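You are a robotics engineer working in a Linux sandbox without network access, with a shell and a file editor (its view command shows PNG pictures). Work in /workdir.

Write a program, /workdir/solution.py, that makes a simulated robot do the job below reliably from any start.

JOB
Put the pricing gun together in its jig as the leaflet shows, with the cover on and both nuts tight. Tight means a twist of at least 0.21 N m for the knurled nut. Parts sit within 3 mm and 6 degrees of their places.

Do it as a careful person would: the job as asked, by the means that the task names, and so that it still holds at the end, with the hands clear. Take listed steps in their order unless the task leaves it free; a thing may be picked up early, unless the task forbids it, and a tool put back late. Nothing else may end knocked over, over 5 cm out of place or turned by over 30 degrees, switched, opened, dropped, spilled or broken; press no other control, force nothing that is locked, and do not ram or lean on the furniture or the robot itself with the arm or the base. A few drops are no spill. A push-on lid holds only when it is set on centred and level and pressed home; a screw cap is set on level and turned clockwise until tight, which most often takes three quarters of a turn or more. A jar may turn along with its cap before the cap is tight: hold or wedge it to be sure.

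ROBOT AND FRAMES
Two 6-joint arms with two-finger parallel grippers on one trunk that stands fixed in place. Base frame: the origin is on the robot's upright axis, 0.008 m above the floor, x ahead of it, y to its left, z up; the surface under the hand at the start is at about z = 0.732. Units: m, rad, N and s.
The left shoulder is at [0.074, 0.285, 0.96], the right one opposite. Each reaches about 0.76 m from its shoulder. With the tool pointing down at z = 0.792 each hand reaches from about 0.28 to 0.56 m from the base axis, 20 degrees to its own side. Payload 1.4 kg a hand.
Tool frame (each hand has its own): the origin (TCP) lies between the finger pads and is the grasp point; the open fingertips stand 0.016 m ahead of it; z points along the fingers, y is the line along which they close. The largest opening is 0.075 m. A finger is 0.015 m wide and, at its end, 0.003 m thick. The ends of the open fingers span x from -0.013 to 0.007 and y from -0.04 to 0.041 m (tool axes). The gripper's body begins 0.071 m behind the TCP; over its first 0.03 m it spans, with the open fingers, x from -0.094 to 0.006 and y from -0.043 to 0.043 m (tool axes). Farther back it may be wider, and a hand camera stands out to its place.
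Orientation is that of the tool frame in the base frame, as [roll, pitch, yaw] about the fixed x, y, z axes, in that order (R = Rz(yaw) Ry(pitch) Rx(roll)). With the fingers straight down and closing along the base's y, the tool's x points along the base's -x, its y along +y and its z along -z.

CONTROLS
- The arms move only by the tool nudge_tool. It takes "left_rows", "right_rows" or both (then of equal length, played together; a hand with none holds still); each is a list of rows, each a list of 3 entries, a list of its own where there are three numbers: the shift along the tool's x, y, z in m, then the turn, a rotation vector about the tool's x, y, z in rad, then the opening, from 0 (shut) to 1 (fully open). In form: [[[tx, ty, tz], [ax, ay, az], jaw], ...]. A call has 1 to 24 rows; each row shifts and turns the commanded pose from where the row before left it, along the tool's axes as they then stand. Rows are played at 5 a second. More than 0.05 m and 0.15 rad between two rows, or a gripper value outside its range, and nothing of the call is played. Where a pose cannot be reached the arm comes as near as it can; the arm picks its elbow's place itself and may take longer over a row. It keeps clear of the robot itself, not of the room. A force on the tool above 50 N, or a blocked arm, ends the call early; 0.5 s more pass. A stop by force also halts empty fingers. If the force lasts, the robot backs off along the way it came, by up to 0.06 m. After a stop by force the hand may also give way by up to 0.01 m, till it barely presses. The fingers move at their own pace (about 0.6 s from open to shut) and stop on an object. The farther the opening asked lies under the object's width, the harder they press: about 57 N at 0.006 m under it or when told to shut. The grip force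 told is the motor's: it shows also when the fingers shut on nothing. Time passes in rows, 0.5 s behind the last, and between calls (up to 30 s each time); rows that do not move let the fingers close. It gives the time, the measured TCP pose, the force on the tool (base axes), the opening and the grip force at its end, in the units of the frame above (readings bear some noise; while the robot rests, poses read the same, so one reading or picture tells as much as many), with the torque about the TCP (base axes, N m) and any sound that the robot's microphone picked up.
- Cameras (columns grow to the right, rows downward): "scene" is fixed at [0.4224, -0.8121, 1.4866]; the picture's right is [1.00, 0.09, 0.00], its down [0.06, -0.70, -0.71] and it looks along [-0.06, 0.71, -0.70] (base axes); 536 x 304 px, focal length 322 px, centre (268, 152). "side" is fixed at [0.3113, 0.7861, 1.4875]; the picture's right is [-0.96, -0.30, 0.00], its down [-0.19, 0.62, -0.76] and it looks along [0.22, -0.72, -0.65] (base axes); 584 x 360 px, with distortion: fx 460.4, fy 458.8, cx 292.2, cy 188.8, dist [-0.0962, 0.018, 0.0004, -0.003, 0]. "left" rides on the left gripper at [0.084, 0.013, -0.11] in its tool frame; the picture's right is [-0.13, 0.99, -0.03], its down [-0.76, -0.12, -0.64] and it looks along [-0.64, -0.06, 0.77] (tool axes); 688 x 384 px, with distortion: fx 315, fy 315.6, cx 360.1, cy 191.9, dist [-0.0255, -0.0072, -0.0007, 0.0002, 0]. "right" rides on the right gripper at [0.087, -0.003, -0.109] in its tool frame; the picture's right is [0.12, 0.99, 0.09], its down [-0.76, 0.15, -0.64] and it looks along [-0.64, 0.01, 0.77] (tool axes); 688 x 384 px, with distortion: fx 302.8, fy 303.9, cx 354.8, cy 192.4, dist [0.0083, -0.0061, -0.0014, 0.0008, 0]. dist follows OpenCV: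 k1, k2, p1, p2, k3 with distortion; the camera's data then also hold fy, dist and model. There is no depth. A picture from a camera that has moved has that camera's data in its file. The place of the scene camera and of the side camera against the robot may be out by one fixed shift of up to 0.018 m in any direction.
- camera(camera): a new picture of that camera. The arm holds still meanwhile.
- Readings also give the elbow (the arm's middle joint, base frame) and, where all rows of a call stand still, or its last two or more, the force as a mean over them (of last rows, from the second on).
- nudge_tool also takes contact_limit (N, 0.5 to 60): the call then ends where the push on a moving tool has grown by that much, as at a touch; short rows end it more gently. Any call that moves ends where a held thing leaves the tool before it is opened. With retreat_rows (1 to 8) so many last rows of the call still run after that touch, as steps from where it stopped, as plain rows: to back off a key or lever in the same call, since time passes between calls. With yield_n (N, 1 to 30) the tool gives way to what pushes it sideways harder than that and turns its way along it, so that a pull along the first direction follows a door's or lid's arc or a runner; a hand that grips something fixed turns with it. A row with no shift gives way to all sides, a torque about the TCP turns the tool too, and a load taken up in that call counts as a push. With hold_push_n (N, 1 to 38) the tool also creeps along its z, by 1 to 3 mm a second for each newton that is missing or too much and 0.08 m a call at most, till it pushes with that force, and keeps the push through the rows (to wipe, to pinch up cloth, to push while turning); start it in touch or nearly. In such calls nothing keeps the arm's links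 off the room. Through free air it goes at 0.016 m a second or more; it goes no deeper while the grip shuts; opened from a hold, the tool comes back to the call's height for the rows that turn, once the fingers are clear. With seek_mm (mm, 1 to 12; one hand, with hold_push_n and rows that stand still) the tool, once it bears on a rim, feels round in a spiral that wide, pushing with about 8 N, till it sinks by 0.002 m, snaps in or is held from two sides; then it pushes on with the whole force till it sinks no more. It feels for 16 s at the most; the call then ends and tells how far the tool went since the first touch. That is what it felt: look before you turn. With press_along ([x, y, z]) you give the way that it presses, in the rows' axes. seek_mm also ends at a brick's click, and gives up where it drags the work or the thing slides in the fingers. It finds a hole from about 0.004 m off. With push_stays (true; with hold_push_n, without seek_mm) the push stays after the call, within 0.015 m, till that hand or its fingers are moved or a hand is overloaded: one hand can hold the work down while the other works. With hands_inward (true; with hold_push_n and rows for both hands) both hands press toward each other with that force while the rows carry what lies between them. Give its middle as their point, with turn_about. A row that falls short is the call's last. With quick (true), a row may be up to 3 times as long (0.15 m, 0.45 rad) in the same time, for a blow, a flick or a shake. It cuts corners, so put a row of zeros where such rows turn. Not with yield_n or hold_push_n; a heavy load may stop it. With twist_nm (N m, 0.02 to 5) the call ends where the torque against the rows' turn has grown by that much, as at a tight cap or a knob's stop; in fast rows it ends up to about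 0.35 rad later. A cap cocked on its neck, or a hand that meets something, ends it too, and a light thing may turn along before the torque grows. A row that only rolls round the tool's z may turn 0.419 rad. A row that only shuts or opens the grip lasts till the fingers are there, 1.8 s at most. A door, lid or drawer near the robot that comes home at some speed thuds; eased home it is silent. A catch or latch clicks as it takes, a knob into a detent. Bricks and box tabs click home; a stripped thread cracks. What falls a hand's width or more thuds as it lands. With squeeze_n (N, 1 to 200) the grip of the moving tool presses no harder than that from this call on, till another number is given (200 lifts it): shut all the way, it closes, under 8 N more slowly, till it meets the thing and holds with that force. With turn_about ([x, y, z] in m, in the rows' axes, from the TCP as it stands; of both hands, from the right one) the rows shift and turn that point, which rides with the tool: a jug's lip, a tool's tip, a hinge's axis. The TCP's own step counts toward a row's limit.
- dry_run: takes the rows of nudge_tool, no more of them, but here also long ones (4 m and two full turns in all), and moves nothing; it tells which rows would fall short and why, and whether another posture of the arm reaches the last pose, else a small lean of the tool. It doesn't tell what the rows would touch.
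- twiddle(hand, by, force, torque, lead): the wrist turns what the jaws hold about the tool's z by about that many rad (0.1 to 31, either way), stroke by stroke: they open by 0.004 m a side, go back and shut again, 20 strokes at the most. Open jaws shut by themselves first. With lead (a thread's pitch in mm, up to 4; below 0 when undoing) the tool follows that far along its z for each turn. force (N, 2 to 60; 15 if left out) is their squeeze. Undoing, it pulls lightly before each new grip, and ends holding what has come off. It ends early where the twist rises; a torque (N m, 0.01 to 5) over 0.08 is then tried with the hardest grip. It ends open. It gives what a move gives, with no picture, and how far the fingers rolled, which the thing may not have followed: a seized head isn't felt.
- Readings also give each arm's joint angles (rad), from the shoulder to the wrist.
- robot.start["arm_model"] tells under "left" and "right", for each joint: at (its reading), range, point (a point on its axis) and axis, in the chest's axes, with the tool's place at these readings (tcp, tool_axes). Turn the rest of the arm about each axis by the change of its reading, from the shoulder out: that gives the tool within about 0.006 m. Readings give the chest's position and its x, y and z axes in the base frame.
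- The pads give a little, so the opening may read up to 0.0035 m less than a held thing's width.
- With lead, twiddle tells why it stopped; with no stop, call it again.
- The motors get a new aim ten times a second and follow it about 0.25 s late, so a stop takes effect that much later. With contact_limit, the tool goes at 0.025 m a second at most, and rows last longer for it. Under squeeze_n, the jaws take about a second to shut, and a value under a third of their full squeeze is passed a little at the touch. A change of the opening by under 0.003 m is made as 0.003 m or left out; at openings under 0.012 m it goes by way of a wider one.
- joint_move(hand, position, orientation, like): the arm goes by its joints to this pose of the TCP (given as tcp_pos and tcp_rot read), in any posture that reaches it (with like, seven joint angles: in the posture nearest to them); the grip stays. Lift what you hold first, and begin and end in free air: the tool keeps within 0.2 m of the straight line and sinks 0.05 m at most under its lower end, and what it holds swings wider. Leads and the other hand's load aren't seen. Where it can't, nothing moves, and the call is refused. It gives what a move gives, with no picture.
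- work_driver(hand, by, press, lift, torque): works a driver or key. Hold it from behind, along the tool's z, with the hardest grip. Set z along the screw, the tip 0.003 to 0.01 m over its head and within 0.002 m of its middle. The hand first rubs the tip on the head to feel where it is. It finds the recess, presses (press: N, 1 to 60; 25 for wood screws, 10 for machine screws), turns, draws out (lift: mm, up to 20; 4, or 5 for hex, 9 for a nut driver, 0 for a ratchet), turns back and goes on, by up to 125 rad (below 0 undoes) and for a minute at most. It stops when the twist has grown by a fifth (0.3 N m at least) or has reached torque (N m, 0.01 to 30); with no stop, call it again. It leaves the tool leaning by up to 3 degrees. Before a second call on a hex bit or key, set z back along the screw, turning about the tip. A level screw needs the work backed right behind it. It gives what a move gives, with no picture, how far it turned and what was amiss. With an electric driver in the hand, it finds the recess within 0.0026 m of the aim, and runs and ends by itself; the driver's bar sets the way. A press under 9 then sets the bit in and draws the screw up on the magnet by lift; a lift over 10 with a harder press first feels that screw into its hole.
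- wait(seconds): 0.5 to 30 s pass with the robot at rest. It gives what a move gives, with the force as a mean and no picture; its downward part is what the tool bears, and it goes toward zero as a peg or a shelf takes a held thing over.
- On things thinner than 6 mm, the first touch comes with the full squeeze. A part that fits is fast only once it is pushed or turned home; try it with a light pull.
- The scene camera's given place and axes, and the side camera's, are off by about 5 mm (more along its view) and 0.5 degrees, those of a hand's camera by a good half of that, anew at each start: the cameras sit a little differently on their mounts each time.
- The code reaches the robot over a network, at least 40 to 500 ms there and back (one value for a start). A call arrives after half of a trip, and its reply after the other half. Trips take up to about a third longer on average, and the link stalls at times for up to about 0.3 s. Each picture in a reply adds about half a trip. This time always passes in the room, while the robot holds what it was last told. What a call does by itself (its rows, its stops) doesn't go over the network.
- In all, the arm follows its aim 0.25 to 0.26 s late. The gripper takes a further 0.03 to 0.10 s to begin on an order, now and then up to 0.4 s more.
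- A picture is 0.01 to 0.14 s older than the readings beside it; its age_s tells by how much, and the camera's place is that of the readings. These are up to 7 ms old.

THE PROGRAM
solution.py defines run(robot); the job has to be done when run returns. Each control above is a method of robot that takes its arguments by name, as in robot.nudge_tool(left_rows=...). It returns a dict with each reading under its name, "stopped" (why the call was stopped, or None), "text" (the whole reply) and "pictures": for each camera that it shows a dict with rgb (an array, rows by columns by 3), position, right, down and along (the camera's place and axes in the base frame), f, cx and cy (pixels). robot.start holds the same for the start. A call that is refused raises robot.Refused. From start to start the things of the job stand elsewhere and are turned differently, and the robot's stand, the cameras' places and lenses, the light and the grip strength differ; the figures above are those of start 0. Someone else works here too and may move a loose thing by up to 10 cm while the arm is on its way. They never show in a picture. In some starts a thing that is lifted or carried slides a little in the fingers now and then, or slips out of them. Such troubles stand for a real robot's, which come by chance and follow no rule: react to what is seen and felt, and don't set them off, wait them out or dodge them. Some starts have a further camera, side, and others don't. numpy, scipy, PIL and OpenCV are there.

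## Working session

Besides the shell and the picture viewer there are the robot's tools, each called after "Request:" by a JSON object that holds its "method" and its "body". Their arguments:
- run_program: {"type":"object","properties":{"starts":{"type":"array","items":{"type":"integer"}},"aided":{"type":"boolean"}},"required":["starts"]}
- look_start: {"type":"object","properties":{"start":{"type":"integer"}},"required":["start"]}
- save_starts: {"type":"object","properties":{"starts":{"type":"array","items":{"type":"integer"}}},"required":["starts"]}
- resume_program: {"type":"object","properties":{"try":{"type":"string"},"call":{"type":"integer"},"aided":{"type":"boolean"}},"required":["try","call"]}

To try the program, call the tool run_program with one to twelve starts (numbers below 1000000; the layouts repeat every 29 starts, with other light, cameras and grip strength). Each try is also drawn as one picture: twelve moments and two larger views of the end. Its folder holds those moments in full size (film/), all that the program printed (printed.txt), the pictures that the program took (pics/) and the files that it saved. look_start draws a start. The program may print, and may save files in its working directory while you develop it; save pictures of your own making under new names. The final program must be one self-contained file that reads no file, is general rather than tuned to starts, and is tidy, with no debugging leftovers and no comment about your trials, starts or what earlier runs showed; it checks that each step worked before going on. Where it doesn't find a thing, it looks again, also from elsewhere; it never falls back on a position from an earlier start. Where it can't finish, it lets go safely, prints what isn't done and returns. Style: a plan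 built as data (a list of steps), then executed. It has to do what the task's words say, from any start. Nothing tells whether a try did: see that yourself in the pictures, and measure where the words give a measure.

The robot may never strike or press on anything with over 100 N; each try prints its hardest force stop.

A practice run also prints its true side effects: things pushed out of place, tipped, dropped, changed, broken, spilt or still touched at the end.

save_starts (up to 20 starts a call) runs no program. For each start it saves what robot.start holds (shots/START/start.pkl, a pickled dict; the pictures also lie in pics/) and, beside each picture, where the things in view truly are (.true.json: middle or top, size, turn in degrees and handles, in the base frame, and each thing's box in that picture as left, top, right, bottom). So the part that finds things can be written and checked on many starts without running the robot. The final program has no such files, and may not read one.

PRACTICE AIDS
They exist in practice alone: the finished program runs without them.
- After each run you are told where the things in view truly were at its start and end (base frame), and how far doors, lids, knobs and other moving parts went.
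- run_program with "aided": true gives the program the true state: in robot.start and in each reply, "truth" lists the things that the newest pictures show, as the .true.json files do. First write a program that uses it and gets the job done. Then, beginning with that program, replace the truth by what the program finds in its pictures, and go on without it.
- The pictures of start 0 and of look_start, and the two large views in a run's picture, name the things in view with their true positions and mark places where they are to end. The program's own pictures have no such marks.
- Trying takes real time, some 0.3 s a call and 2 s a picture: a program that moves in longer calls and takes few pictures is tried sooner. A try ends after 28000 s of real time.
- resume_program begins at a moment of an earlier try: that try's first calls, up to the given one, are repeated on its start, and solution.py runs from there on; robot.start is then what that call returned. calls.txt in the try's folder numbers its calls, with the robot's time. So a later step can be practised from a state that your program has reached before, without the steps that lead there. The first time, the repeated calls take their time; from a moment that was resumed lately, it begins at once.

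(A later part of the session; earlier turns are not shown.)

```bash
cd /workdir && cat src/g_skills.py | head -420
```

```text
# ---------------------------------------------------------------- getting about and looking

OVERVIEWS = ((0.31, 0.13, -0.1, -0.15), (0.48, 0.14, -0.1, 0.18), (0.5, 0.3, 0.05, 0.15), (0.32, 0.33, 0.05, -0.15))
OVERVIEW_HEIGHT = 0.93
SHUT, NEARLY_SHUT = 0.0, 0.002


def overview(arm, x, y, heading, tilt):
    side = SIDES[arm.hand]
    return pose([x, side * y, OVERVIEW_HEIGHT], pointing(side * heading, tilt))


class Scout:
    """Moves the hands about above the work and finds things with their cameras."""

    def __init__(self, robot):
        self.rig = Rig(robot)
        self.world = World(self.rig)
        self.sways = cycle((0.0, 0.35, -0.35))

    def viewpoint(self, arm, target, axes, height=TRAVEL_HEIGHT):
        """The tool pose with these axes whose camera has the target just above the fingertips."""
        eye, ray = axes @ arm.mount[:3, 3], axes @ [-np.sin(24 * DEG), 0, np.cos(24 * DEG)]
        return pose(target - eye + ray * (self.world.shell[2, 3] + height + eye[2] - target[2]) / ray[2], axes)

    def viewpoints(self, arm, target, views):
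        """A tool pose within reach and clear of clutter for each (angle aside, least tilt, height) that has one."""
        straight = np.arctan2(*(target - ARM_BASES[arm.hand])[1::-1])
        clutter, points = self.world.clutter, hand_points(0, 0)
        for aside, least, height in views:
            for tilt in np.arange(least, 0.8, 0.05):
                tool = self.viewpoint(arm, target, pointing(straight + aside, tilt), height)
                if strain(arm, tool, tool[2, 3]) < 5 and clutter.ravel()[cells_of(apply(tool, points), clutter)].max() < 0.015:
                    yield tool
                    break

    def raised(self, tool):
        return shifted(tool, UP * max(self.world.shell[2, 3] + TRAVEL_HEIGHT - tool[2, 3], 0))

    def way_to(self, arm, tool):
        """Straight up to the travel height, then across to the tool pose or to above it."""
        lifted = self.raised(arm.aim)
        return arm.line(arm.aim, lifted, 0.02) + arm.sweep(lifted, self.raised(tool))

    def go(self, arm, tool, *opening):
        if not any(self.rig.play({arm: self.way_to(arm, tool) + list(opening)}) for _ in range(3)):
            raise Trouble(f"the {arm.hand} arm does not get through")

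    def park(self, arm):
        if distance(arm.aim, overview(arm, *PARKED)) > 0.02:
            self.go(arm, overview(arm, *PARKED))

    def travel(self, arm, tool, *opening):
        self.park(self.rig.other(arm))
        self.go(arm, tool, *opening)

    def close_looks(self, target, asides=(0.0, 0.7, -0.7), arm=None):
        """Pictures of a place from several sides, each taken only when it is asked for."""
        arm = arm or self.rig.arms[int(target[1] < 0)]
        for tool in self.viewpoints(arm, target, [(aside, -0.1, 0.1) for aside in asides]):
            self.travel(arm, tool, NEARLY_SHUT)
            yield self.world.look(arm)

    def survey(self):
        """Pictures of the whole table, each time from a little elsewhere."""
        pictures, sway, arms = [], next(self.sways), self.rig.arms
        for arm in arms:
            if arm.aim[2, 3] < OVERVIEW_HEIGHT - 0.03:
                self.park(arm)
        for x, y, heading, tilt in OVERVIEWS:
            self.rig.play({arm: [NEARLY_SHUT] + arm.sweep(arm.aim, overview(arm, x, y, heading + sway, tilt)) for arm in arms})
            pictures += [self.world.shoot(arm) for arm in arms]
        return pictures

    def find_shell(self, pictures):
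        world, fits = self.world, []
        doubt = spread(0.012, 0.012, 0.012, 0.04, 0.04, 0.12)
        level = world.shell[2, 3] + world.closed * COVER_HEIGHT * world.size
        found = [spot for picture in pictures for spot in islice(spots([picture], SHELL, level, world.size), 2)]
        for _, frame, picture in sorted(found, key=lambda spot: -spot[0])[:14]:
            guess = inverse(picture.frame) @ shifted(frame, UP * (world.shell[2, 3] - level))
            start = fit_silhouette(picture, world.landmark, guess, doubt, world.size, likeness(picture, "blue"))
            fits.append((locate(picture, world.landmark, start, doubt / 6, world.size), picture))
        fits = [(fit, picture) for fit, picture in fits if fit.support > 0.5]
        if not fits:
            raise Trouble("the gun's shell is not to be seen")
        fit, picture = max(fits, key=lambda each: each[0].support * min(each[0].visible, 0.6))
        frame = picture.frame @ fit.seen
        world.shell = pose(frame[:3, 3], turn(UP * yaw_of(frame)))
        world.sightings = [(picture.arm, picture.joints, fit, world.size)]
        world.calibrate()

    def get_bearings(self):
        """Finds the shell, calibrates both arms on it, and notes where the parts lie."""
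        world, pictures = self.world, self.survey()
        self.find_shell(pictures)
        for picture in pictures:
            world.anchor(picture)
        for arm in self.rig.arms:
            views = ((0.0, 0.0, 0.12), (0.7, 0.1, 0.09), (-0.7, 0.35, 0.09))
            for tool in self.viewpoints(arm, world.in_shell(-20, 0, WALL)[:3, 3], views):
                self.travel(arm, tool)
                world.look(arm)
        for thing in world.things:
            thing.frame = None
        self.take_stock(pictures)

    def take_stock(self, pictures):
        """Looks for the parts whose places are not known; gives for each the places where it may be."""
        for picture in pictures:
            self.world.place(picture)
        suspects = {thing: find(self.world, pictures, thing) for thing in self.world.missing()}
        self.world.map_clutter(pictures)
        return suspects

    def search(self, thing):
        """Looks for a part from above, then closely wherever it may be, then closely all over the table."""
        world, pictures = self.world, self.survey()
        for picture in pictures:
            world.anchor(picture)
        likely = self.take_stock(pictures)[thing][:3] + [thing.last_place] * (thing.last_place is not None)
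        places = [(place[:2], (0.0, 0.7)) for place in likely]
        places += [((x, y), (0.0,)) for y in (-0.38, -0.12, 0.12, 0.38) for x in (0.36, 0.5, 0.64)]
        looks = (picture for place, asides in places for picture in self.close_looks(np.r_[place, world.shell[2, 3]], asides))
        while thing.frame is None:
            picture = next(looks, None)
            if picture is None:
                raise Trouble(f"the {thing.kind.name} is nowhere to be seen")
            find(world, [picture], thing)

    def find_all(self):
        for _ in self.world.things:
            for thing in self.world.missing()[:1]:
                self.search(thing)
        if self.world.missing():
            raise Trouble("the parts cannot be told apart")


# ---------------------------------------------------------------- turning a nut

TIGHT, RISING = 0.29, 0.1


class Strokes:
    """Turns a nut on its stud by hand: grip, turn clockwise, open, swing back."""

    def __init__(self, scout, nut, seat):
        self.rig, self.world, self.seat = scout.rig, scout.world, seat
        self.centre = self.world.in_shell(*seat)
        self.arm, first, self.span = longest_stroke(self.world, nut, self.centre)
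        note("strokes", self.arm.hand, self.span / DEG, np.arcsin(-first[2, 0]) / DEG)  # DEV
        self.grip = inverse(self.centre) @ shifted(first, UP * 1.5 * MM)
        self.width = NUT.grips[0][3] * self.world.size
        self.angle, self.twists = 0.0, [0.08] * 3
        scout.travel(self.arm, first, self.width + PICK_GAP)
        self.rig.nudge(self.arm, shifted(first, UP * 0.025))
        self.aim_anew()
        self.rig.settle(self.arm, self.tool_at(0), 0.002)

    def aim_anew(self):
        picture = self.world.look(self.arm)
        self.centre[:3, 3] = (picture.to_arm @ self.world.in_shell(*self.seat))[:3, 3]
        note(" aim", (self.centre - self.world.in_shell(*self.seat))[:3, 3] * 1e3, picture.anchored)  # DEV

    def tool_at(self, angle):
        return self.centre @ pose(rotation=turn(-UP * angle)) @ self.grip

    def swing(self, end, pace, *opening):
        angles = np.linspace(self.angle, end, int(abs(end - self.angle) / pace) + 2)[1:]
        way = self.arm.eased([self.arm.joints_for(self.tool_at(angle)) for angle in angles])
        done = self.rig.play({self.arm: list(opening) + way}, quick=True)
        middle = self.span / 2
        self.angle = end if done else middle + wrap(heading_of(self.tool_at(middle)) - heading_of(self.arm.tool))
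        note(" swing", end, done, "open", (self.arm.opening - self.width) * 1e3, self.arm.force, step_between(self.tool_at(self.angle), self.arm.tool) / np.repeat([MM, DEG], 3))  # DEV
        return done

    def swing_back(self):
        if not self.swing(0.0, 0.42, self.width + PICK_GAP):
            raise Trouble("the hand is held up beside the nut")
        self.rig.settle(self.arm, self.tool_at(0), 0.0035)

    def twist(self):
        """The torque with which the nut resists, beyond what the joints' friction takes in every turn."""
        self.twists.append(self.arm.torque[2] + cross2((self.arm.tool - self.centre)[:3, 3], self.arm.force))
        note("  twist", self.twists[-1], np.median(self.twists))  # DEV
        return self.twists[-1] - np.clip(np.median(self.twists), 0.05, 0.13)

    def run_down(self, angle):
        """Quick strokes with a grip so light that it slips before it can harm the thread."""
        for count in range(int(angle / self.span)):
            turned = self.swing(self.span, 0.25, self.width - 0.0025)
            free = turned and self.twist() < RISING + 0.03 and self.arm.opening > self.width - 0.0024
            self.swing_back()
            if not free or count % 4 == 0:
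                self.aim_anew()
            if not free:
                break

    def pull_tight(self):
        """Short turns with the full grip, till the twist stays high."""
        twists = [RISING]
        for _ in range(int(55 / self.span)):
            self.rig.play({self.arm: [SHUT]})
            while self.angle < self.span - 0.1:
                step = 0.4 if max(twists[-2:]) < RISING else 0.15
                if not self.swing(min(self.angle + step, self.span), 0.21) or abs(self.arm.opening - self.width) > 0.004:
                    raise Trouble("the fingers lost the nut")
                twists.append(self.twist())
                if np.mean(twists[-2:]) > TIGHT or twists[-1] > TIGHT + 0.1 or sum(twists[-15:]) > 15 * (TIGHT - 0.05):
                    note("TIGHT", np.array(twists[-8:]))  # DEV
                    return
            self.swing_back()
            self.aim_anew()
        raise Trouble("the nut does not get tight")


# ---------------------------------------------------------------- fitting parts

SEATED, ENTERED, HOVER = 0.0025, 0.0033, 0.005
PROBES = at_height(np.vstack([np.zeros((3, 2)), ring(0, 0, 1.5 * MM, 5)[[0, 2, 4, 1, 3]]]), 0)


class Fitter(Scout):
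    """Takes the parts and puts them where they belong."""

    def next_part(self, kind, seat):
        """The part of this kind that is on the seat already, or else a loose one."""
        things = [thing for thing in self.world.things if thing.kind is kind and (not thing.seat or thing.seat[:2] == seat[:2])]
        return min(things, key=lambda thing: (not thing.seat, thing.frame is None))

    def sight(self, picture, thing, enough):
        """Looks for a loose part where it was, then all over the picture."""
        score, frame = inspect(self.world, picture, thing, thing.frame)
        note(" sight", thing.kind.name, score, step_between(thing.frame, frame) / np.repeat([MM, DEG], 3), picture.anchored)  # DEV
        if score > enough:
            thing.score, thing.frame = score, frame
            return
        thing.mistakes.append(thing.frame)
        thing.lose(thing.frame)
        find(self.world, [picture], thing)
        raise Trouble(f"the {thing.kind.name} is not where it was")

    def pick(self, thing, transfer):
        arm, world, kind = transfer.arm, self.world, thing.kind
        grip = inverse(thing.frame) @ transfer.take
        self.travel(arm, self.viewpoint(arm, apply(transfer.take, PAD), transfer.take[:3, :3]), transfer.width + PICK_GAP)
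        for lift, enough in (((kind.height - kind.spare + 10) * world.size, 0.4), (0.0, 0.27)):
            picture = world.look(arm)
            self.sight(picture, thing, enough)
            change = step_between(transfer.take, thing.frame @ grip)
            if np.linalg.norm(change[:3]) > 0.012 or np.linalg.norm(change[3:]) > 0.17:
                raise Trouble(f"the {kind.name} lies otherwise than it seemed")
            goal = shifted(picture.to_arm @ thing.frame @ grip, UP * lift)
            self.rig.nudge(arm, goal)
        if self.rig.settle(arm, goal, 0.002):
            note(" at grip", (arm.tool - goal)[:3, 3] * 1e3, arm.force)  # DEV
            self.rig.play({arm: [SHUT]})
        note(" shut", arm.opening * 1e3, transfer.width * 1e3)  # DEV
        if not -0.004 < arm.opening - transfer.width < 0.0025:
            thing.shunned.append(transfer.choice)
            thing.mistakes.append(thing.frame)
            self.release(arm, transfer.width + PICK_GAP)
            raise Trouble(f"the fingers did not close on the {kind.name}")
        arm.held, arm.transfer, transfer.origin = thing, transfer, thing.frame
        arm.hold = inverse(arm.tool) @ picture.to_arm @ thing.frame
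        arm.hold[1, 3] = inverse(grip)[1, 3]
        picture = world.look(arm)
        tool = picture.frame @ inverse(arm.mount)
        standing = tool @ arm.hold
        standing[2, 3] = transfer.origin[2, 3]
        arm.hold = inverse(tool) @ standing
        arm.hold = inverse(tool) @ held_pose(world, picture)

    def release(self, arm, opening):
        arm.held = None
        self.rig.play({arm: [opening, None] + arm.line(arm.aim, self.raised(arm.aim), 0.015)})

    def watch(self, arm, watcher):
        """A new picture from the watcher's camera, and the pose of the arm's part in it."""
        picture = self.world.look(watcher)
        if watcher is arm:
            return picture, held_pose(self.world, picture)
        guess = inverse(picture.frame) @ arm.tool @ arm.hold
        fit = locate(picture, arm.held.kind.shape, guess, spread(*[3 * MM] * 3, *[DEG] * 3), self.world.size)
        note("  watch", fit.support, fit.visible, step_between(guess, fit.seen) / np.repeat([MM, DEG], 3), picture.anchored)  # DEV
        return (picture, picture.frame @ fit.seen) if fit.support > 0.5 else self.watch(arm, arm)

    @staticmethod
    def aligned(arm, part, place):
        """The tool pose that brings the held part from where it is to the place."""
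        axes = turn(UP * yaw_of(part)) if arm.held.kind.round else place[:3, :3]
        return pose(place[:3, 3], axes) @ inverse(part) @ arm.tool

    def land(self, arm, watcher, place, beyond):
        """Steers the held part to just over a place, then lowers it by so much more than it takes."""
        over = inverse(self.world.shell) @ shifted(place, UP * HOVER)
        for count in range(4):
            picture, part = self.watch(arm, watcher)
            goal = self.aligned(arm, part, self.world.shell @ over)
            miss = (goal - arm.tool)[:3, 3]
            note(" hover", miss * 1e3, step_between(arm.tool, goal)[3:] / DEG, picture.anchored)  # DEV
            if count == 3 or (np.linalg.norm(miss[:2]) < 0.005 and -0.008 < miss[2] < 0.003):
                break
            if leeway(arm.joints_for(goal), stretched=-0.2) < -0.05 or not self.rig.nudge(arm, goal):
                raise Trouble(f"the {arm.held.kind.name} cannot be brought to its place in this grip")
        self.rig.nudge(arm, goal, shifted(goal, -UP * (HOVER + beyond)), pace=0.005)

    def set_down(self, arm, tool, place):
        thing = arm.held
        self.travel(arm, tool)
        self.land(arm, arm, place, 0.003)
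        self.release(arm, arm.transfer.width + PICK_GAP)
        thing.score, thing.frame = 1.0, place

    def fetch(self, thing, seat, only_stopover=False):
        """Takes the part in a grip that suits its seat, by way of a handier place if need be."""
        for _ in range(3):
            self.find_all()
            transfer = plan_transfer(self.world, thing, self.world.in_shell(*seat))
            note("plan", thing.kind.name, transfer.arm.hand, np.arcsin(-transfer.take[2, 0]) / DEG, transfer.cost, transfer.stopover is not None)  # DEV
            if not np.isfinite(transfer.cost):
                break
            if transfer.stopover is not None or not only_stopover:
                self.pick(thing, transfer)
            if transfer.stopover is None:
                return transfer
            self.set_down(transfer.arm, transfer.put, transfer.stopover)
        thing.mistakes.append(thing.frame)
        thing.lose(thing.frame)
        raise Trouble(f"there is no way to take the {thing.kind.name}")

    def post_watcher(self, watcher):
        """Brings the free hand's camera beside the gun's end."""
        target = self.world.in_shell(-200 if watcher.hand == "left" else 235, -10, WALL)[:3, 3]
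        tools = (self.viewpoint(watcher, target, pointing(0.0, tilt), 0.11) for tilt in np.arange(0, 0.8, 0.05))
        self.go(watcher, max(tools, key=lambda tool: min(leeway(watcher.joints_for(tool)), 0.05)))

    def push(self, arm, shift, radius=0.0):
        """Aims the tool so far beyond where it is held up, and works it round in a circle."""
        centre = pose(arm.tool[:3, 3] + shift, arm.aim[:3, :3])
        circle = [*ring(0, 0, radius, 8), (radius, 0), (0, 0)] if radius else []
        self.rig.play({arm: arm.line(arm.aim, centre, 0.005) + [arm.joints_for(shifted(centre, [x, y, 0])) for x, y in circle]})

    def work_in(self, arm, watcher, seat, entry):
        """Works a landed part down its pins. If it does not get home, gives the ways from it to their tips as seen."""
        world, thing, misses = self.world, arm.held, []
        for count in range(4):
            picture, part = self.watch(arm, watcher)
            miss = (world.in_shell(*seat[:2], entry) - part)[:3, 3]
            height, depth, centred = part[2, 3] - world.in_shell(*seat)[2, 3], miss[2], np.linalg.norm(miss[:2]) < 0.005
            note(" TRY" if count == 0 else " PUSH", thing.kind.name, "miss", miss * 1e3, "lag", (arm.tool - arm.aim)[:3, 3] * 1e3, arm.force)  # DEV
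            if centred and depth > ENTERED and height < 2.5 * SEATED:
                if min(height_over(world, picture, thing, seat), height + MM) < (0.0015 if thing.kind is NUT else SEATED):
                    return []
            misses.append(miss)
            if count == 3 or not centred or (count and depth < 0.0012):
                return misses
            sliding = count == 0 and depth > 0.005
            down = min(height, depth + 0.008) + 0.008 + 0.005 * count
            self.push(arm, miss * ([0, 0, 0] if sliding else [2, 2, 0]) - UP * down, 0.0 if sliding else 0.006)

    def insert(self, arm, watcher, seat, entry):
        """Feels the held part onto its pins, whose tips it meets at the entry height, and presses it home."""
        world, kind, aside = self.world, arm.held.kind, np.zeros(3)
        for probe in PROBES:
            self.land(arm, watcher, shifted(world.in_shell(*seat[:2], entry, *seat[3:]), aside + probe), 0.01)
            misses = self.work_in(arm, watcher, seat, entry)
            if not misses:
                return
            miss = misses[-1]
            aside[:2] = (aside + 0.5 * (misses[0] + probe))[:2].clip(-0.003, 0.003)
            may_have_caught = kind is NUT and np.linalg.norm(miss[:2]) < 0.005 and miss[2] > 0.0012
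            lift = 0.007 if may_have_caught else 0.007 + miss[2]
            self.rig.play({arm: arm.eased(arm.line(arm.tool, shifted(arm.tool, UP * lift), 0.008))})
            if may_have_caught and self.watch(arm, watcher)[1][2, 3] < world.in_shell(*seat[:2], entry)[2, 3] - 0.0015:
                note(" CAUGHT")  # DEV
                return self.push(arm, -UP * 0.01)
            if len(misses) == 4 and miss[2] > 0.006:
                break
        raise Trouble(f"the {kind.name} does not go on")

    def confirm(self, thing, pictures):
        """Makes sure that a part that was let go is on its seat."""
        for picture in pictures:
            if height_over(self.world, picture, thing, thing.seat) < SEATED:
                return
        thing.lose(self.world.in_shell(*thing.seat))
        raise Trouble(f"the {thing.kind.name} is not on its seat")

    def looks_from(self, arm, seat):
        yield self.world.look(arm)
        yield from self.close_looks(self.world.in_shell(*seat)[:3, 3])

    def lay_ready(self, kind, seats):
        """Moves those parts to a handier place that would be hard to get at later."""
        for thing, seat in zip([thing for thing in self.world.things if thing.kind is kind], seats):
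            self.fetch(thing, seat, only_stopover=True)

    def fit(self, kind, seat, entry):
        thing = self.next_part(kind, seat)
        if thing.seat:
            return self.confirm(thing, self.close_looks(self.world.in_shell(*seat)[:3, 3]))
        transfer = self.fetch(thing, seat)
        arm = watcher = transfer.arm
        self.travel(arm, transfer.put)
        if kind is COVER:
            watcher = self.rig.other(arm)
            self.watch(arm, arm)
            self.post_watcher(watcher)
        self.insert(arm, watcher, seat, entry)
        thing.seat = seat
        self.release(arm, transfer.width + (PICK_GAP if kind in (NUT, COVER) else RELEASE_GAP))
        self.confirm(thing, self.looks_from(watcher, seat))

    def screw_on(self, stud):
        world, start, seat = self.world, (*stud, THREAD_START), (*stud, LID)
        begun = self.next_part(NUT, seat).seat
        self.fit(NUT, start, STUD_TOP)
```

```bash
cd /workdir && tail -n +421 src/g_skills.py && cat src/h_main.py src/d_parts.py src/f_plan.py
```

```text
        nut = self.next_part(NUT, seat)
        strokes = Strokes(self, nut, seat)
        try:
            if not begun:
                strokes.run_down(2 * np.pi * (THREAD_START - LID - 1.1) / PITCH)
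            strokes.pull_tight()
        finally:
            self.release(strokes.arm, strokes.width + PICK_GAP)
        if not any(height_over(world, picture, nut, seat) < SEATED for picture in self.looks_from(strokes.arm, seat)):
            raise Trouble("the nut is not down on the cover")
        nut.seat = seat

    def free_hands(self):
        """Puts down whatever is still held."""
        for arm in self.rig.arms:
            if arm.held:
                arm.held.shunned.append(arm.transfer.choice)
                self.set_down(arm, *spare_place(self.world, arm))

    def stand_clear(self):
        for arm in self.rig.arms:
            self.park(arm)


# ---------------------------------------------------------------- the job

PLAN = [
    ("find the jig and the parts", Fitter.get_bearings, ()),
    ("lay the nuts ready", Fitter.lay_ready, (NUT, [(*stud, THREAD_START) for stud in STUDS])),
    ("fit the print head", Fitter.fit, (HEAD, (-91.93, 1.06, FLOOR, 0.0), PIN_TOP)),
    ("fit the ink roller", Fitter.fit, (INK, (*PINS["ink"], FLOOR), PIN_TOP)),
    ("fit the feed wheel", Fitter.fit, (FEED, (*PINS["feed"], FLOOR), PIN_TOP)),
    ("fit the label roll", Fitter.fit, (ROLL, (*HUB, FLOOR), PIN_TOP)),
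    ("fit the guide roller", Fitter.fit, (GUIDE, (*PINS["guide"], FLOOR), PIN_TOP)),
    ("fit the trigger", Fitter.fit, (TRIGGER, (31.03, -23.38, FLOOR, -0.2 * DEG), PIN_TOP)),
    ("put the cover on", Fitter.fit, (COVER, (0.0, 0.0, WALL, 0.0), 24.0)),
    ("screw on the nut at the head", Fitter.screw_on, (STUDS[0],)),
    ("screw on the nut at the handle", Fitter.screw_on, (STUDS[1],)),
    ("take the hands clear", Fitter.stand_clear, ()),
]
ATTEMPTS = 10


def carry_out(fitter, skill, arguments):
    """Repeats a step till its own checks pass; after several failures the bearings are taken anew."""
    for attempt in range(ATTEMPTS):
        try:
            fitter.free_hands()
            if attempt == 5:
                fitter.get_bearings()
            skill(fitter, *arguments)
            return True
        except (Trouble, fitter.rig.robot.Refused) as trouble:
            print(f"  {trouble}")
            note("TROUBLE", trouble)  # DEV
    return False


def run(robot):
    fitter = Fitter(robot)
    for index, (goal, skill, arguments) in enumerate(PLAN):
        print(goal)
        note("STEP", goal, _spy.now()); checkpoint(fitter)  # DEV
        if not carry_out(fitter, skill, arguments):
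            carry_out(fitter, Fitter.stand_clear, ())
            print("Not done:", "; ".join(step[0] for step in PLAN[index:-1]) or goal)
            return
    print("The pricing gun is together, with both nuts tight.")

# ---------------------------------------------------------------- the gun's parts, in mm in the shell's frame

CONTOUR = np.array([
    (11.57, 2.6), (21.89, 10.59), (114.18, 8.73), (125.67, 16.56), (127.55, 33.75), (118.0, 43.26), (27.5, 47.12),
    (10.04, 60.66), (-11.12, 68.32), (-34.15, 67.3), (-78.35, 54.87), (-111.09, 31.83), (-126.54, 1.1),
    (-127.55, -32.67), (-118.99, -56.58), (-107.35, -66.29), (-68.98, -68.32), (-30.26, -52.87), (0.2, -33.84)])
LEVER = np.array([
    (-74.57, 7.95), (-70.95, 0.48), (-53.72, -3.39), (-17.2, -1.33), (23.92, -8.32), (67.68, -13.55),
    (75.21, -8.76), (73.63, -1.41), (26.19, 4.74), (-37.76, 13.74), (-69.0, 14.16)])
SQUARE = np.array([(-1, -1), (1, -1), (1, 1), (-1, 1)])
BLOCK = SQUARE * [14.28, 17.34]
BOARD = SQUARE * [337.0, 158.9] + [-1.3, -61.6]
PINS = {"head": (-96.67, 10.68), "head 2": (-96.67, -8.56), "ink": (-105.37, -41.28), "feed": (-64.89, -37.47),
        "guide": (-66.83, 33.75), "trigger": (-36.01, -16.3), "trigger 2": (-14.84, -18.22)}
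HUB = (-18.69, 33.71)
STUDS = ((-53.36, 2.97), (96.88, 26.02))
BOARD_THICKNESS, FLOOR, WALL, PIN_TOP, STUD_TOP = 8.6, 3.4, 10.7, 21.5, 38.5
PART_HEIGHT, COVER_HEIGHT, NUT_HEIGHT = 21.15, 18.0, 13.35
LID, THREAD_START, PITCH = WALL + COVER_HEIGHT, 34.3, 0.8
BOARD_COLOUR = (81, 96, 92)


def shell_shape():
    inner = inset(CONTOUR, 2.77)
    shape = Shape(3.0).prism(CONTOUR, 0, FLOOR, edges=False)
    shape.prism(np.vstack([CONTOUR, inner[::-1]]), FLOOR, WALL, edges=False)
    for outline, z in ((np.vstack([CONTOUR, CONTOUR[:1]]), 0), (CONTOUR[[-1, 0]], FLOOR),
                       (CONTOUR, WALL), (inner, WALL), (inner, FLOOR)):
        shape.path(at_height(outline, z))
    for pin in PINS.values():
        shape.cylinder(*pin, 2.35, FLOOR, 20.5)
    for stud in STUDS:
        shape.cylinder(*stud, 4.2, FLOOR, 25.3).cylinder(*stud, 2.45, 25.3, 36.7)
    return shape.cylinder(*HUB, 8.06, FLOOR, 19.7)


def closed_shape():
    shape = Shape(3.0).prism(CONTOUR, 0, LID)
    for stud in STUDS:
        shape.cylinder(*stud, 2.45, LID, 36.7)
    return shape


def jig_shape():
    shape = Shape().prism(SQUARE * [11.6, 14.4] + [82, -31], 0, FLOOR)
    for peg in ((-132.5, -15.5), (-88.5, -72.7), (-58, 66.3), (76.5, 50.5), (76.5, 4), (132.2, 24.6)):
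        shape.cylinder(*peg, 4.8, 0, 8.6)
    return shape.cylinder(289, 33, 2.5, 0, 8.6).cylinder(289, -49, 2.5, 0, 8.6)


class Kind:
    """A kind of part. Grips are (x, y, heading, width); the fingertips stop spare mm above its foot."""

    def __init__(self, name, colour, height, marks=(), radius=None, outline=None, grips=(), spare=8.5, shape=None):
        self.name, self.colour, self.height, self.marks, self.spare = name, colour, height, marks, spare
        self.round = radius is not None
        self.outline = ring(0, 0, radius) if self.round else outline
        self.extent = np.linalg.norm(self.outline, axis=1).max()
        self.hull = Shape(3.0).prism(self.outline, 0, height).points
        self.grips = [(0, 0, 0, 2 * radius)] if self.round else grips
        self.shape = shape or Shape(1.5 if self.extent < 50 else 2.5)
        if shape is None and self.round:
            self.shape.cylinder(0, 0, radius, 0, height)
        elif shape is None:
            self.shape.prism(outline, 0, height).uprights(outline if len(outline) == 4 else (), 0, height)
        for x, y, size in marks:
            self.shape.circle(x, y, height, size)


JIG, CLOSED_GUN = jig_shape(), closed_shape()
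SHELL = Kind("shell", "blue", WALL, outline=CONTOUR, shape=shell_shape())
HEAD = Kind("print head", "dark", PART_HEIGHT, [(-4.74, 9.65, 2.7), (-4.74, -9.65, 2.7), (7.07, 8.45, 4.38)],
            outline=BLOCK, grips=[(0, 0, 0, 34.7), (0, 0, 90, 28.6), (0, 0, 180, 34.7), (0, 0, -90, 28.6)])
INK = Kind("ink roller", "purple", PART_HEIGHT, [(0, 0, 2.71)], radius=6.53)
FEED = Kind("feed wheel", "pale", PART_HEIGHT, [(0, 0, 2.8)], radius=15.2)
ROLL = Kind("label roll", "orange", 20.1, [(0, 0, 8.66), (0, 0, 11.32)], radius=23.7)
GUIDE = Kind("guide roller", "pale", PART_HEIGHT, [(0, 0, 2.8)], radius=7.56)
TRIGGER = Kind("trigger", "red", PART_HEIGHT, [(-67.03, 7.04, 3.29), (-45.88, 5.2, 2.69)],
               outline=LEVER, grips=[(-46, 5.45, 1.2, 16.8), (-46, 5.45, 181.2, 16.8)])
COVER = Kind("cover", "blue", COVER_HEIGHT, [(*stud, 2.8) for stud in STUDS],
             outline=CONTOUR, grips=[(42, 28.35, -1.8, 36.3), (42, 28.35, 178.2, 36.3)], spare=3.0)
NUT = Kind("nut", "dark", NUT_HEIGHT, [(0, 0, 2.68)], radius=11.7, spare=3.0,
           shape=Shape(1.5).cylinder(0, 0, 8.7, 0, 4.3).cylinder(0, 0, 11.7, 4.3, NUT_HEIGHT))


# ---------------------------------------------------------------- choosing grasps

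TILTS = np.arange(-10, 56, 5) * DEG
HEADINGS = np.arange(-180, 180, 10) * DEG
TRAVEL_HEIGHT = 0.085
PARKED = (0.27, 0.34, 0.1, 0.0)
PICK_GAP, RELEASE_GAP = 0.016, 0.008


def hand_points(width, gap):
    """Points all over the gripper and its camera, with the fingers on a part and opened by the gap."""
    cube = np.array([(x, y, z) for x in (-13, 13) for y in (-23, 23) for z in (-20, 5)]) * MM
    camera = apply(pose([0.083, 0, -0.109], turn([0, -0.7, 0])), cube)
    shares = np.linspace(0, 1, 7)[:, None, None]
    points = gripper_pieces(width)[:4]
    for piece in gripper_pieces(width + gap) + [camera]:
        first, second = np.triu_indices(len(piece), 1)
        points.append((piece[first] + shares * (piece[second] - piece[first])).reshape(-1, 3))
    return np.unique(np.vstack(points).round(4), axis=0).astype(np.float32)


def grip_poses(kind, size):
    """The tool's poses in the part's frame, by grip, tilt and heading; a round part has every heading."""
    poses = []
    for x, y, heading, _ in kind.grips:
        axes = pointing(HEADINGS if kind.round else np.array([heading * DEG]), TILTS[:, None])
        tools = np.zeros(axes.shape[:2] + (4, 4)) + np.eye(4)
        tools[..., :3, :3] = axes
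        tools[..., :2, 3] = np.array([x, y]) * size - (axes @ PAD)[..., :2]
        tools[..., 2, 3] = kind.spare * size - (axes[..., 2, :] @ gripper_pieces(0.0)[0].T).min(-1)
        poses.append(tools)
    return np.array(poses)


def strain(arm, tools, top):
    """A cost for each pose of the tool, the higher the nearer a joint comes to its end there or above it."""
    raised = tools.copy()
    raised[..., 2, 3] = top
    joints = arm.joints_for(tools)
    room = np.minimum(leeway(joints), leeway(arm.joints_for(raised), stretched=-0.2))
    body = tools[..., :2, 3] - 0.04 * tools[..., :2, 0]
    apart = np.hypot((body[..., 0] - 0.35).clip(0), (body[..., 1] * SIDES[arm.hand] + PARKED[1]).clip(0))
    return np.where((room > 0) & (apart > 0.16), 8 * np.exp(-np.abs(room) / 0.07) + 0.3 * joints[..., 5] ** 2, np.inf)


class Access:
    """How well each arm can hold a part at one place, by grip and tilt, each at its best heading."""

    def __init__(self, world, relief, kind, frame, seating=False):
        self.frame, self.tools = frame, frame @ grip_poses(kind, world.size)
        costs = np.array([strain(arm, self.tools, world.shell[2, 3] + TRAVEL_HEIGHT) for arm in world.rig.arms])
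        for index, (*_, width) in enumerate(kind.grips):
            reached = np.isfinite(costs[:, index]).any(0)
            tools = self.tools[index, reached].astype(np.float32)
            points = hand_points(width * world.size, RELEASE_GAP if seating else PICK_GAP)
            placed = points @ tools[:, :3, :3].transpose(0, 2, 1) + tools[:, None, :3, 3]
            costs[:, index, reached] += relief.crowding(placed, aloof=points[:, 2] < -0.005)
        easy_tilt = 0.6 if not seating else 0.18 if kind is NUT else 0.24
        self.each = costs + ((TILTS[:, None] - 0.05) / easy_tilt) ** 2
        self.headings, self.costs = self.each.argmin(-1), self.each.min(-1)

    def tool(self, arm, grip, tilt):
        return self.tools[grip, tilt, self.headings[arm, grip, tilt]]


class Transfer:
    """The best way to take a part at one place and put it down at another; shunned adds to the costs."""

    def __init__(self, world, kind, source, target, shunned=()):
        costs = source.costs + target.costs
        for arm, grip, tilt in shunned:
            costs[arm, grip, max(tilt - 1, 0):tilt + 2] += 2.5
        self.choice = np.unravel_index(costs.argmin(), costs.shape)
        self.cost, self.arm = costs[self.choice], world.rig.arms[self.choice[0]]
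        self.width = kind.grips[self.choice[1]][3] * world.size
        self.take, self.put = source.tool(*self.choice), target.tool(*self.choice)
        self.origin, self.stopover = source.frame, None


def free_places(world, relief, kind):
    """Poses on the board at which the part would lie clear of everything, the handiest first."""
    around = np.vstack([at_height(inset(kind.outline, -10), 1), kind.hull + UP, UP]) * world.size
    yaws = np.arange(0, 360, 360 if kind.round else 45 if kind is HEAD else 30) * DEG
    frames = [world.in_shell(x, y, 0, yaw) for x in range(-225, 226, 25) for y in range(-195, -20, 25) for yaw in yaws]
    points = np.array([apply(frame, around) for frame in frames])
    clear = (relief.crowding(points) < 0.3) & (world.beyond_board(points).max(1) < 0.003)
    return sorted((frame for frame, ok in zip(frames, clear) if ok),
                  key=lambda frame: np.hypot(frame[0, 3] - 0.33, frame[1, 3]))[:16 if kind.round else 40]


def plan_transfer(world, thing, seat, detour=5.0):
    """Straight to the seat, or first to a free place if that is easier by more than the detour costs."""
    kind, relief = thing.kind, Relief(world, but=thing)
    source, target = Access(world, relief, kind, thing.frame), Access(world, relief, kind, seat, seating=True)
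    best = Transfer(world, kind, source, target, thing.shunned)
    least = best.cost - detour + 30 * (lean_of(thing.frame) > 0.1)
    for frame in free_places(world, relief, kind) if least > source.costs.min() + target.costs.min() else ():
        between = Access(world, relief, kind, frame)
        first = Transfer(world, kind, source, between, thing.shunned)
        total = first.cost + Transfer(world, kind, between, target).cost
        if total < least:
            best, least, first.stopover = first, total, frame
    return best


def spare_place(world, arm):
    """A tool pose and a place at which the arm can put down what it holds: a free one, or else where it lay."""
    kind, transfer, relief = arm.held.kind, arm.transfer, Relief(world, but=arm.held)
    places = (Access(world, relief, kind, frame) for frame in free_places(world, relief, kind))
    options = [(-place.costs[transfer.choice], place.tool(*transfer.choice), place.frame) for place in places]
    return best_of(options + [(-8, transfer.take, transfer.origin)])[1:]


def longest_stroke(world, nut, seat):
    """The arm, its first tool pose and the angle of the widest clockwise turn that the nut can be given in one go."""
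    access, strokes = Access(world, Relief(world, but=nut), NUT, seat), []
    for index, tilt in np.ndindex(2, len(TILTS)):
        costs = access.each[index, 0, tilt]
        labels, count = ndimage.label(costs < max(5, access.each.min() + 3))
        for label in range(1, count + 1):
            run = np.flatnonzero(labels == label)
            merit = min(len(run), 20) - 2 * costs[run].mean()
            strokes.append((merit, world.rig.arms[index], access.tools[0, tilt, run[-1]], np.ptp(HEADINGS[run])))
    return best_of(strokes)[1:]
```

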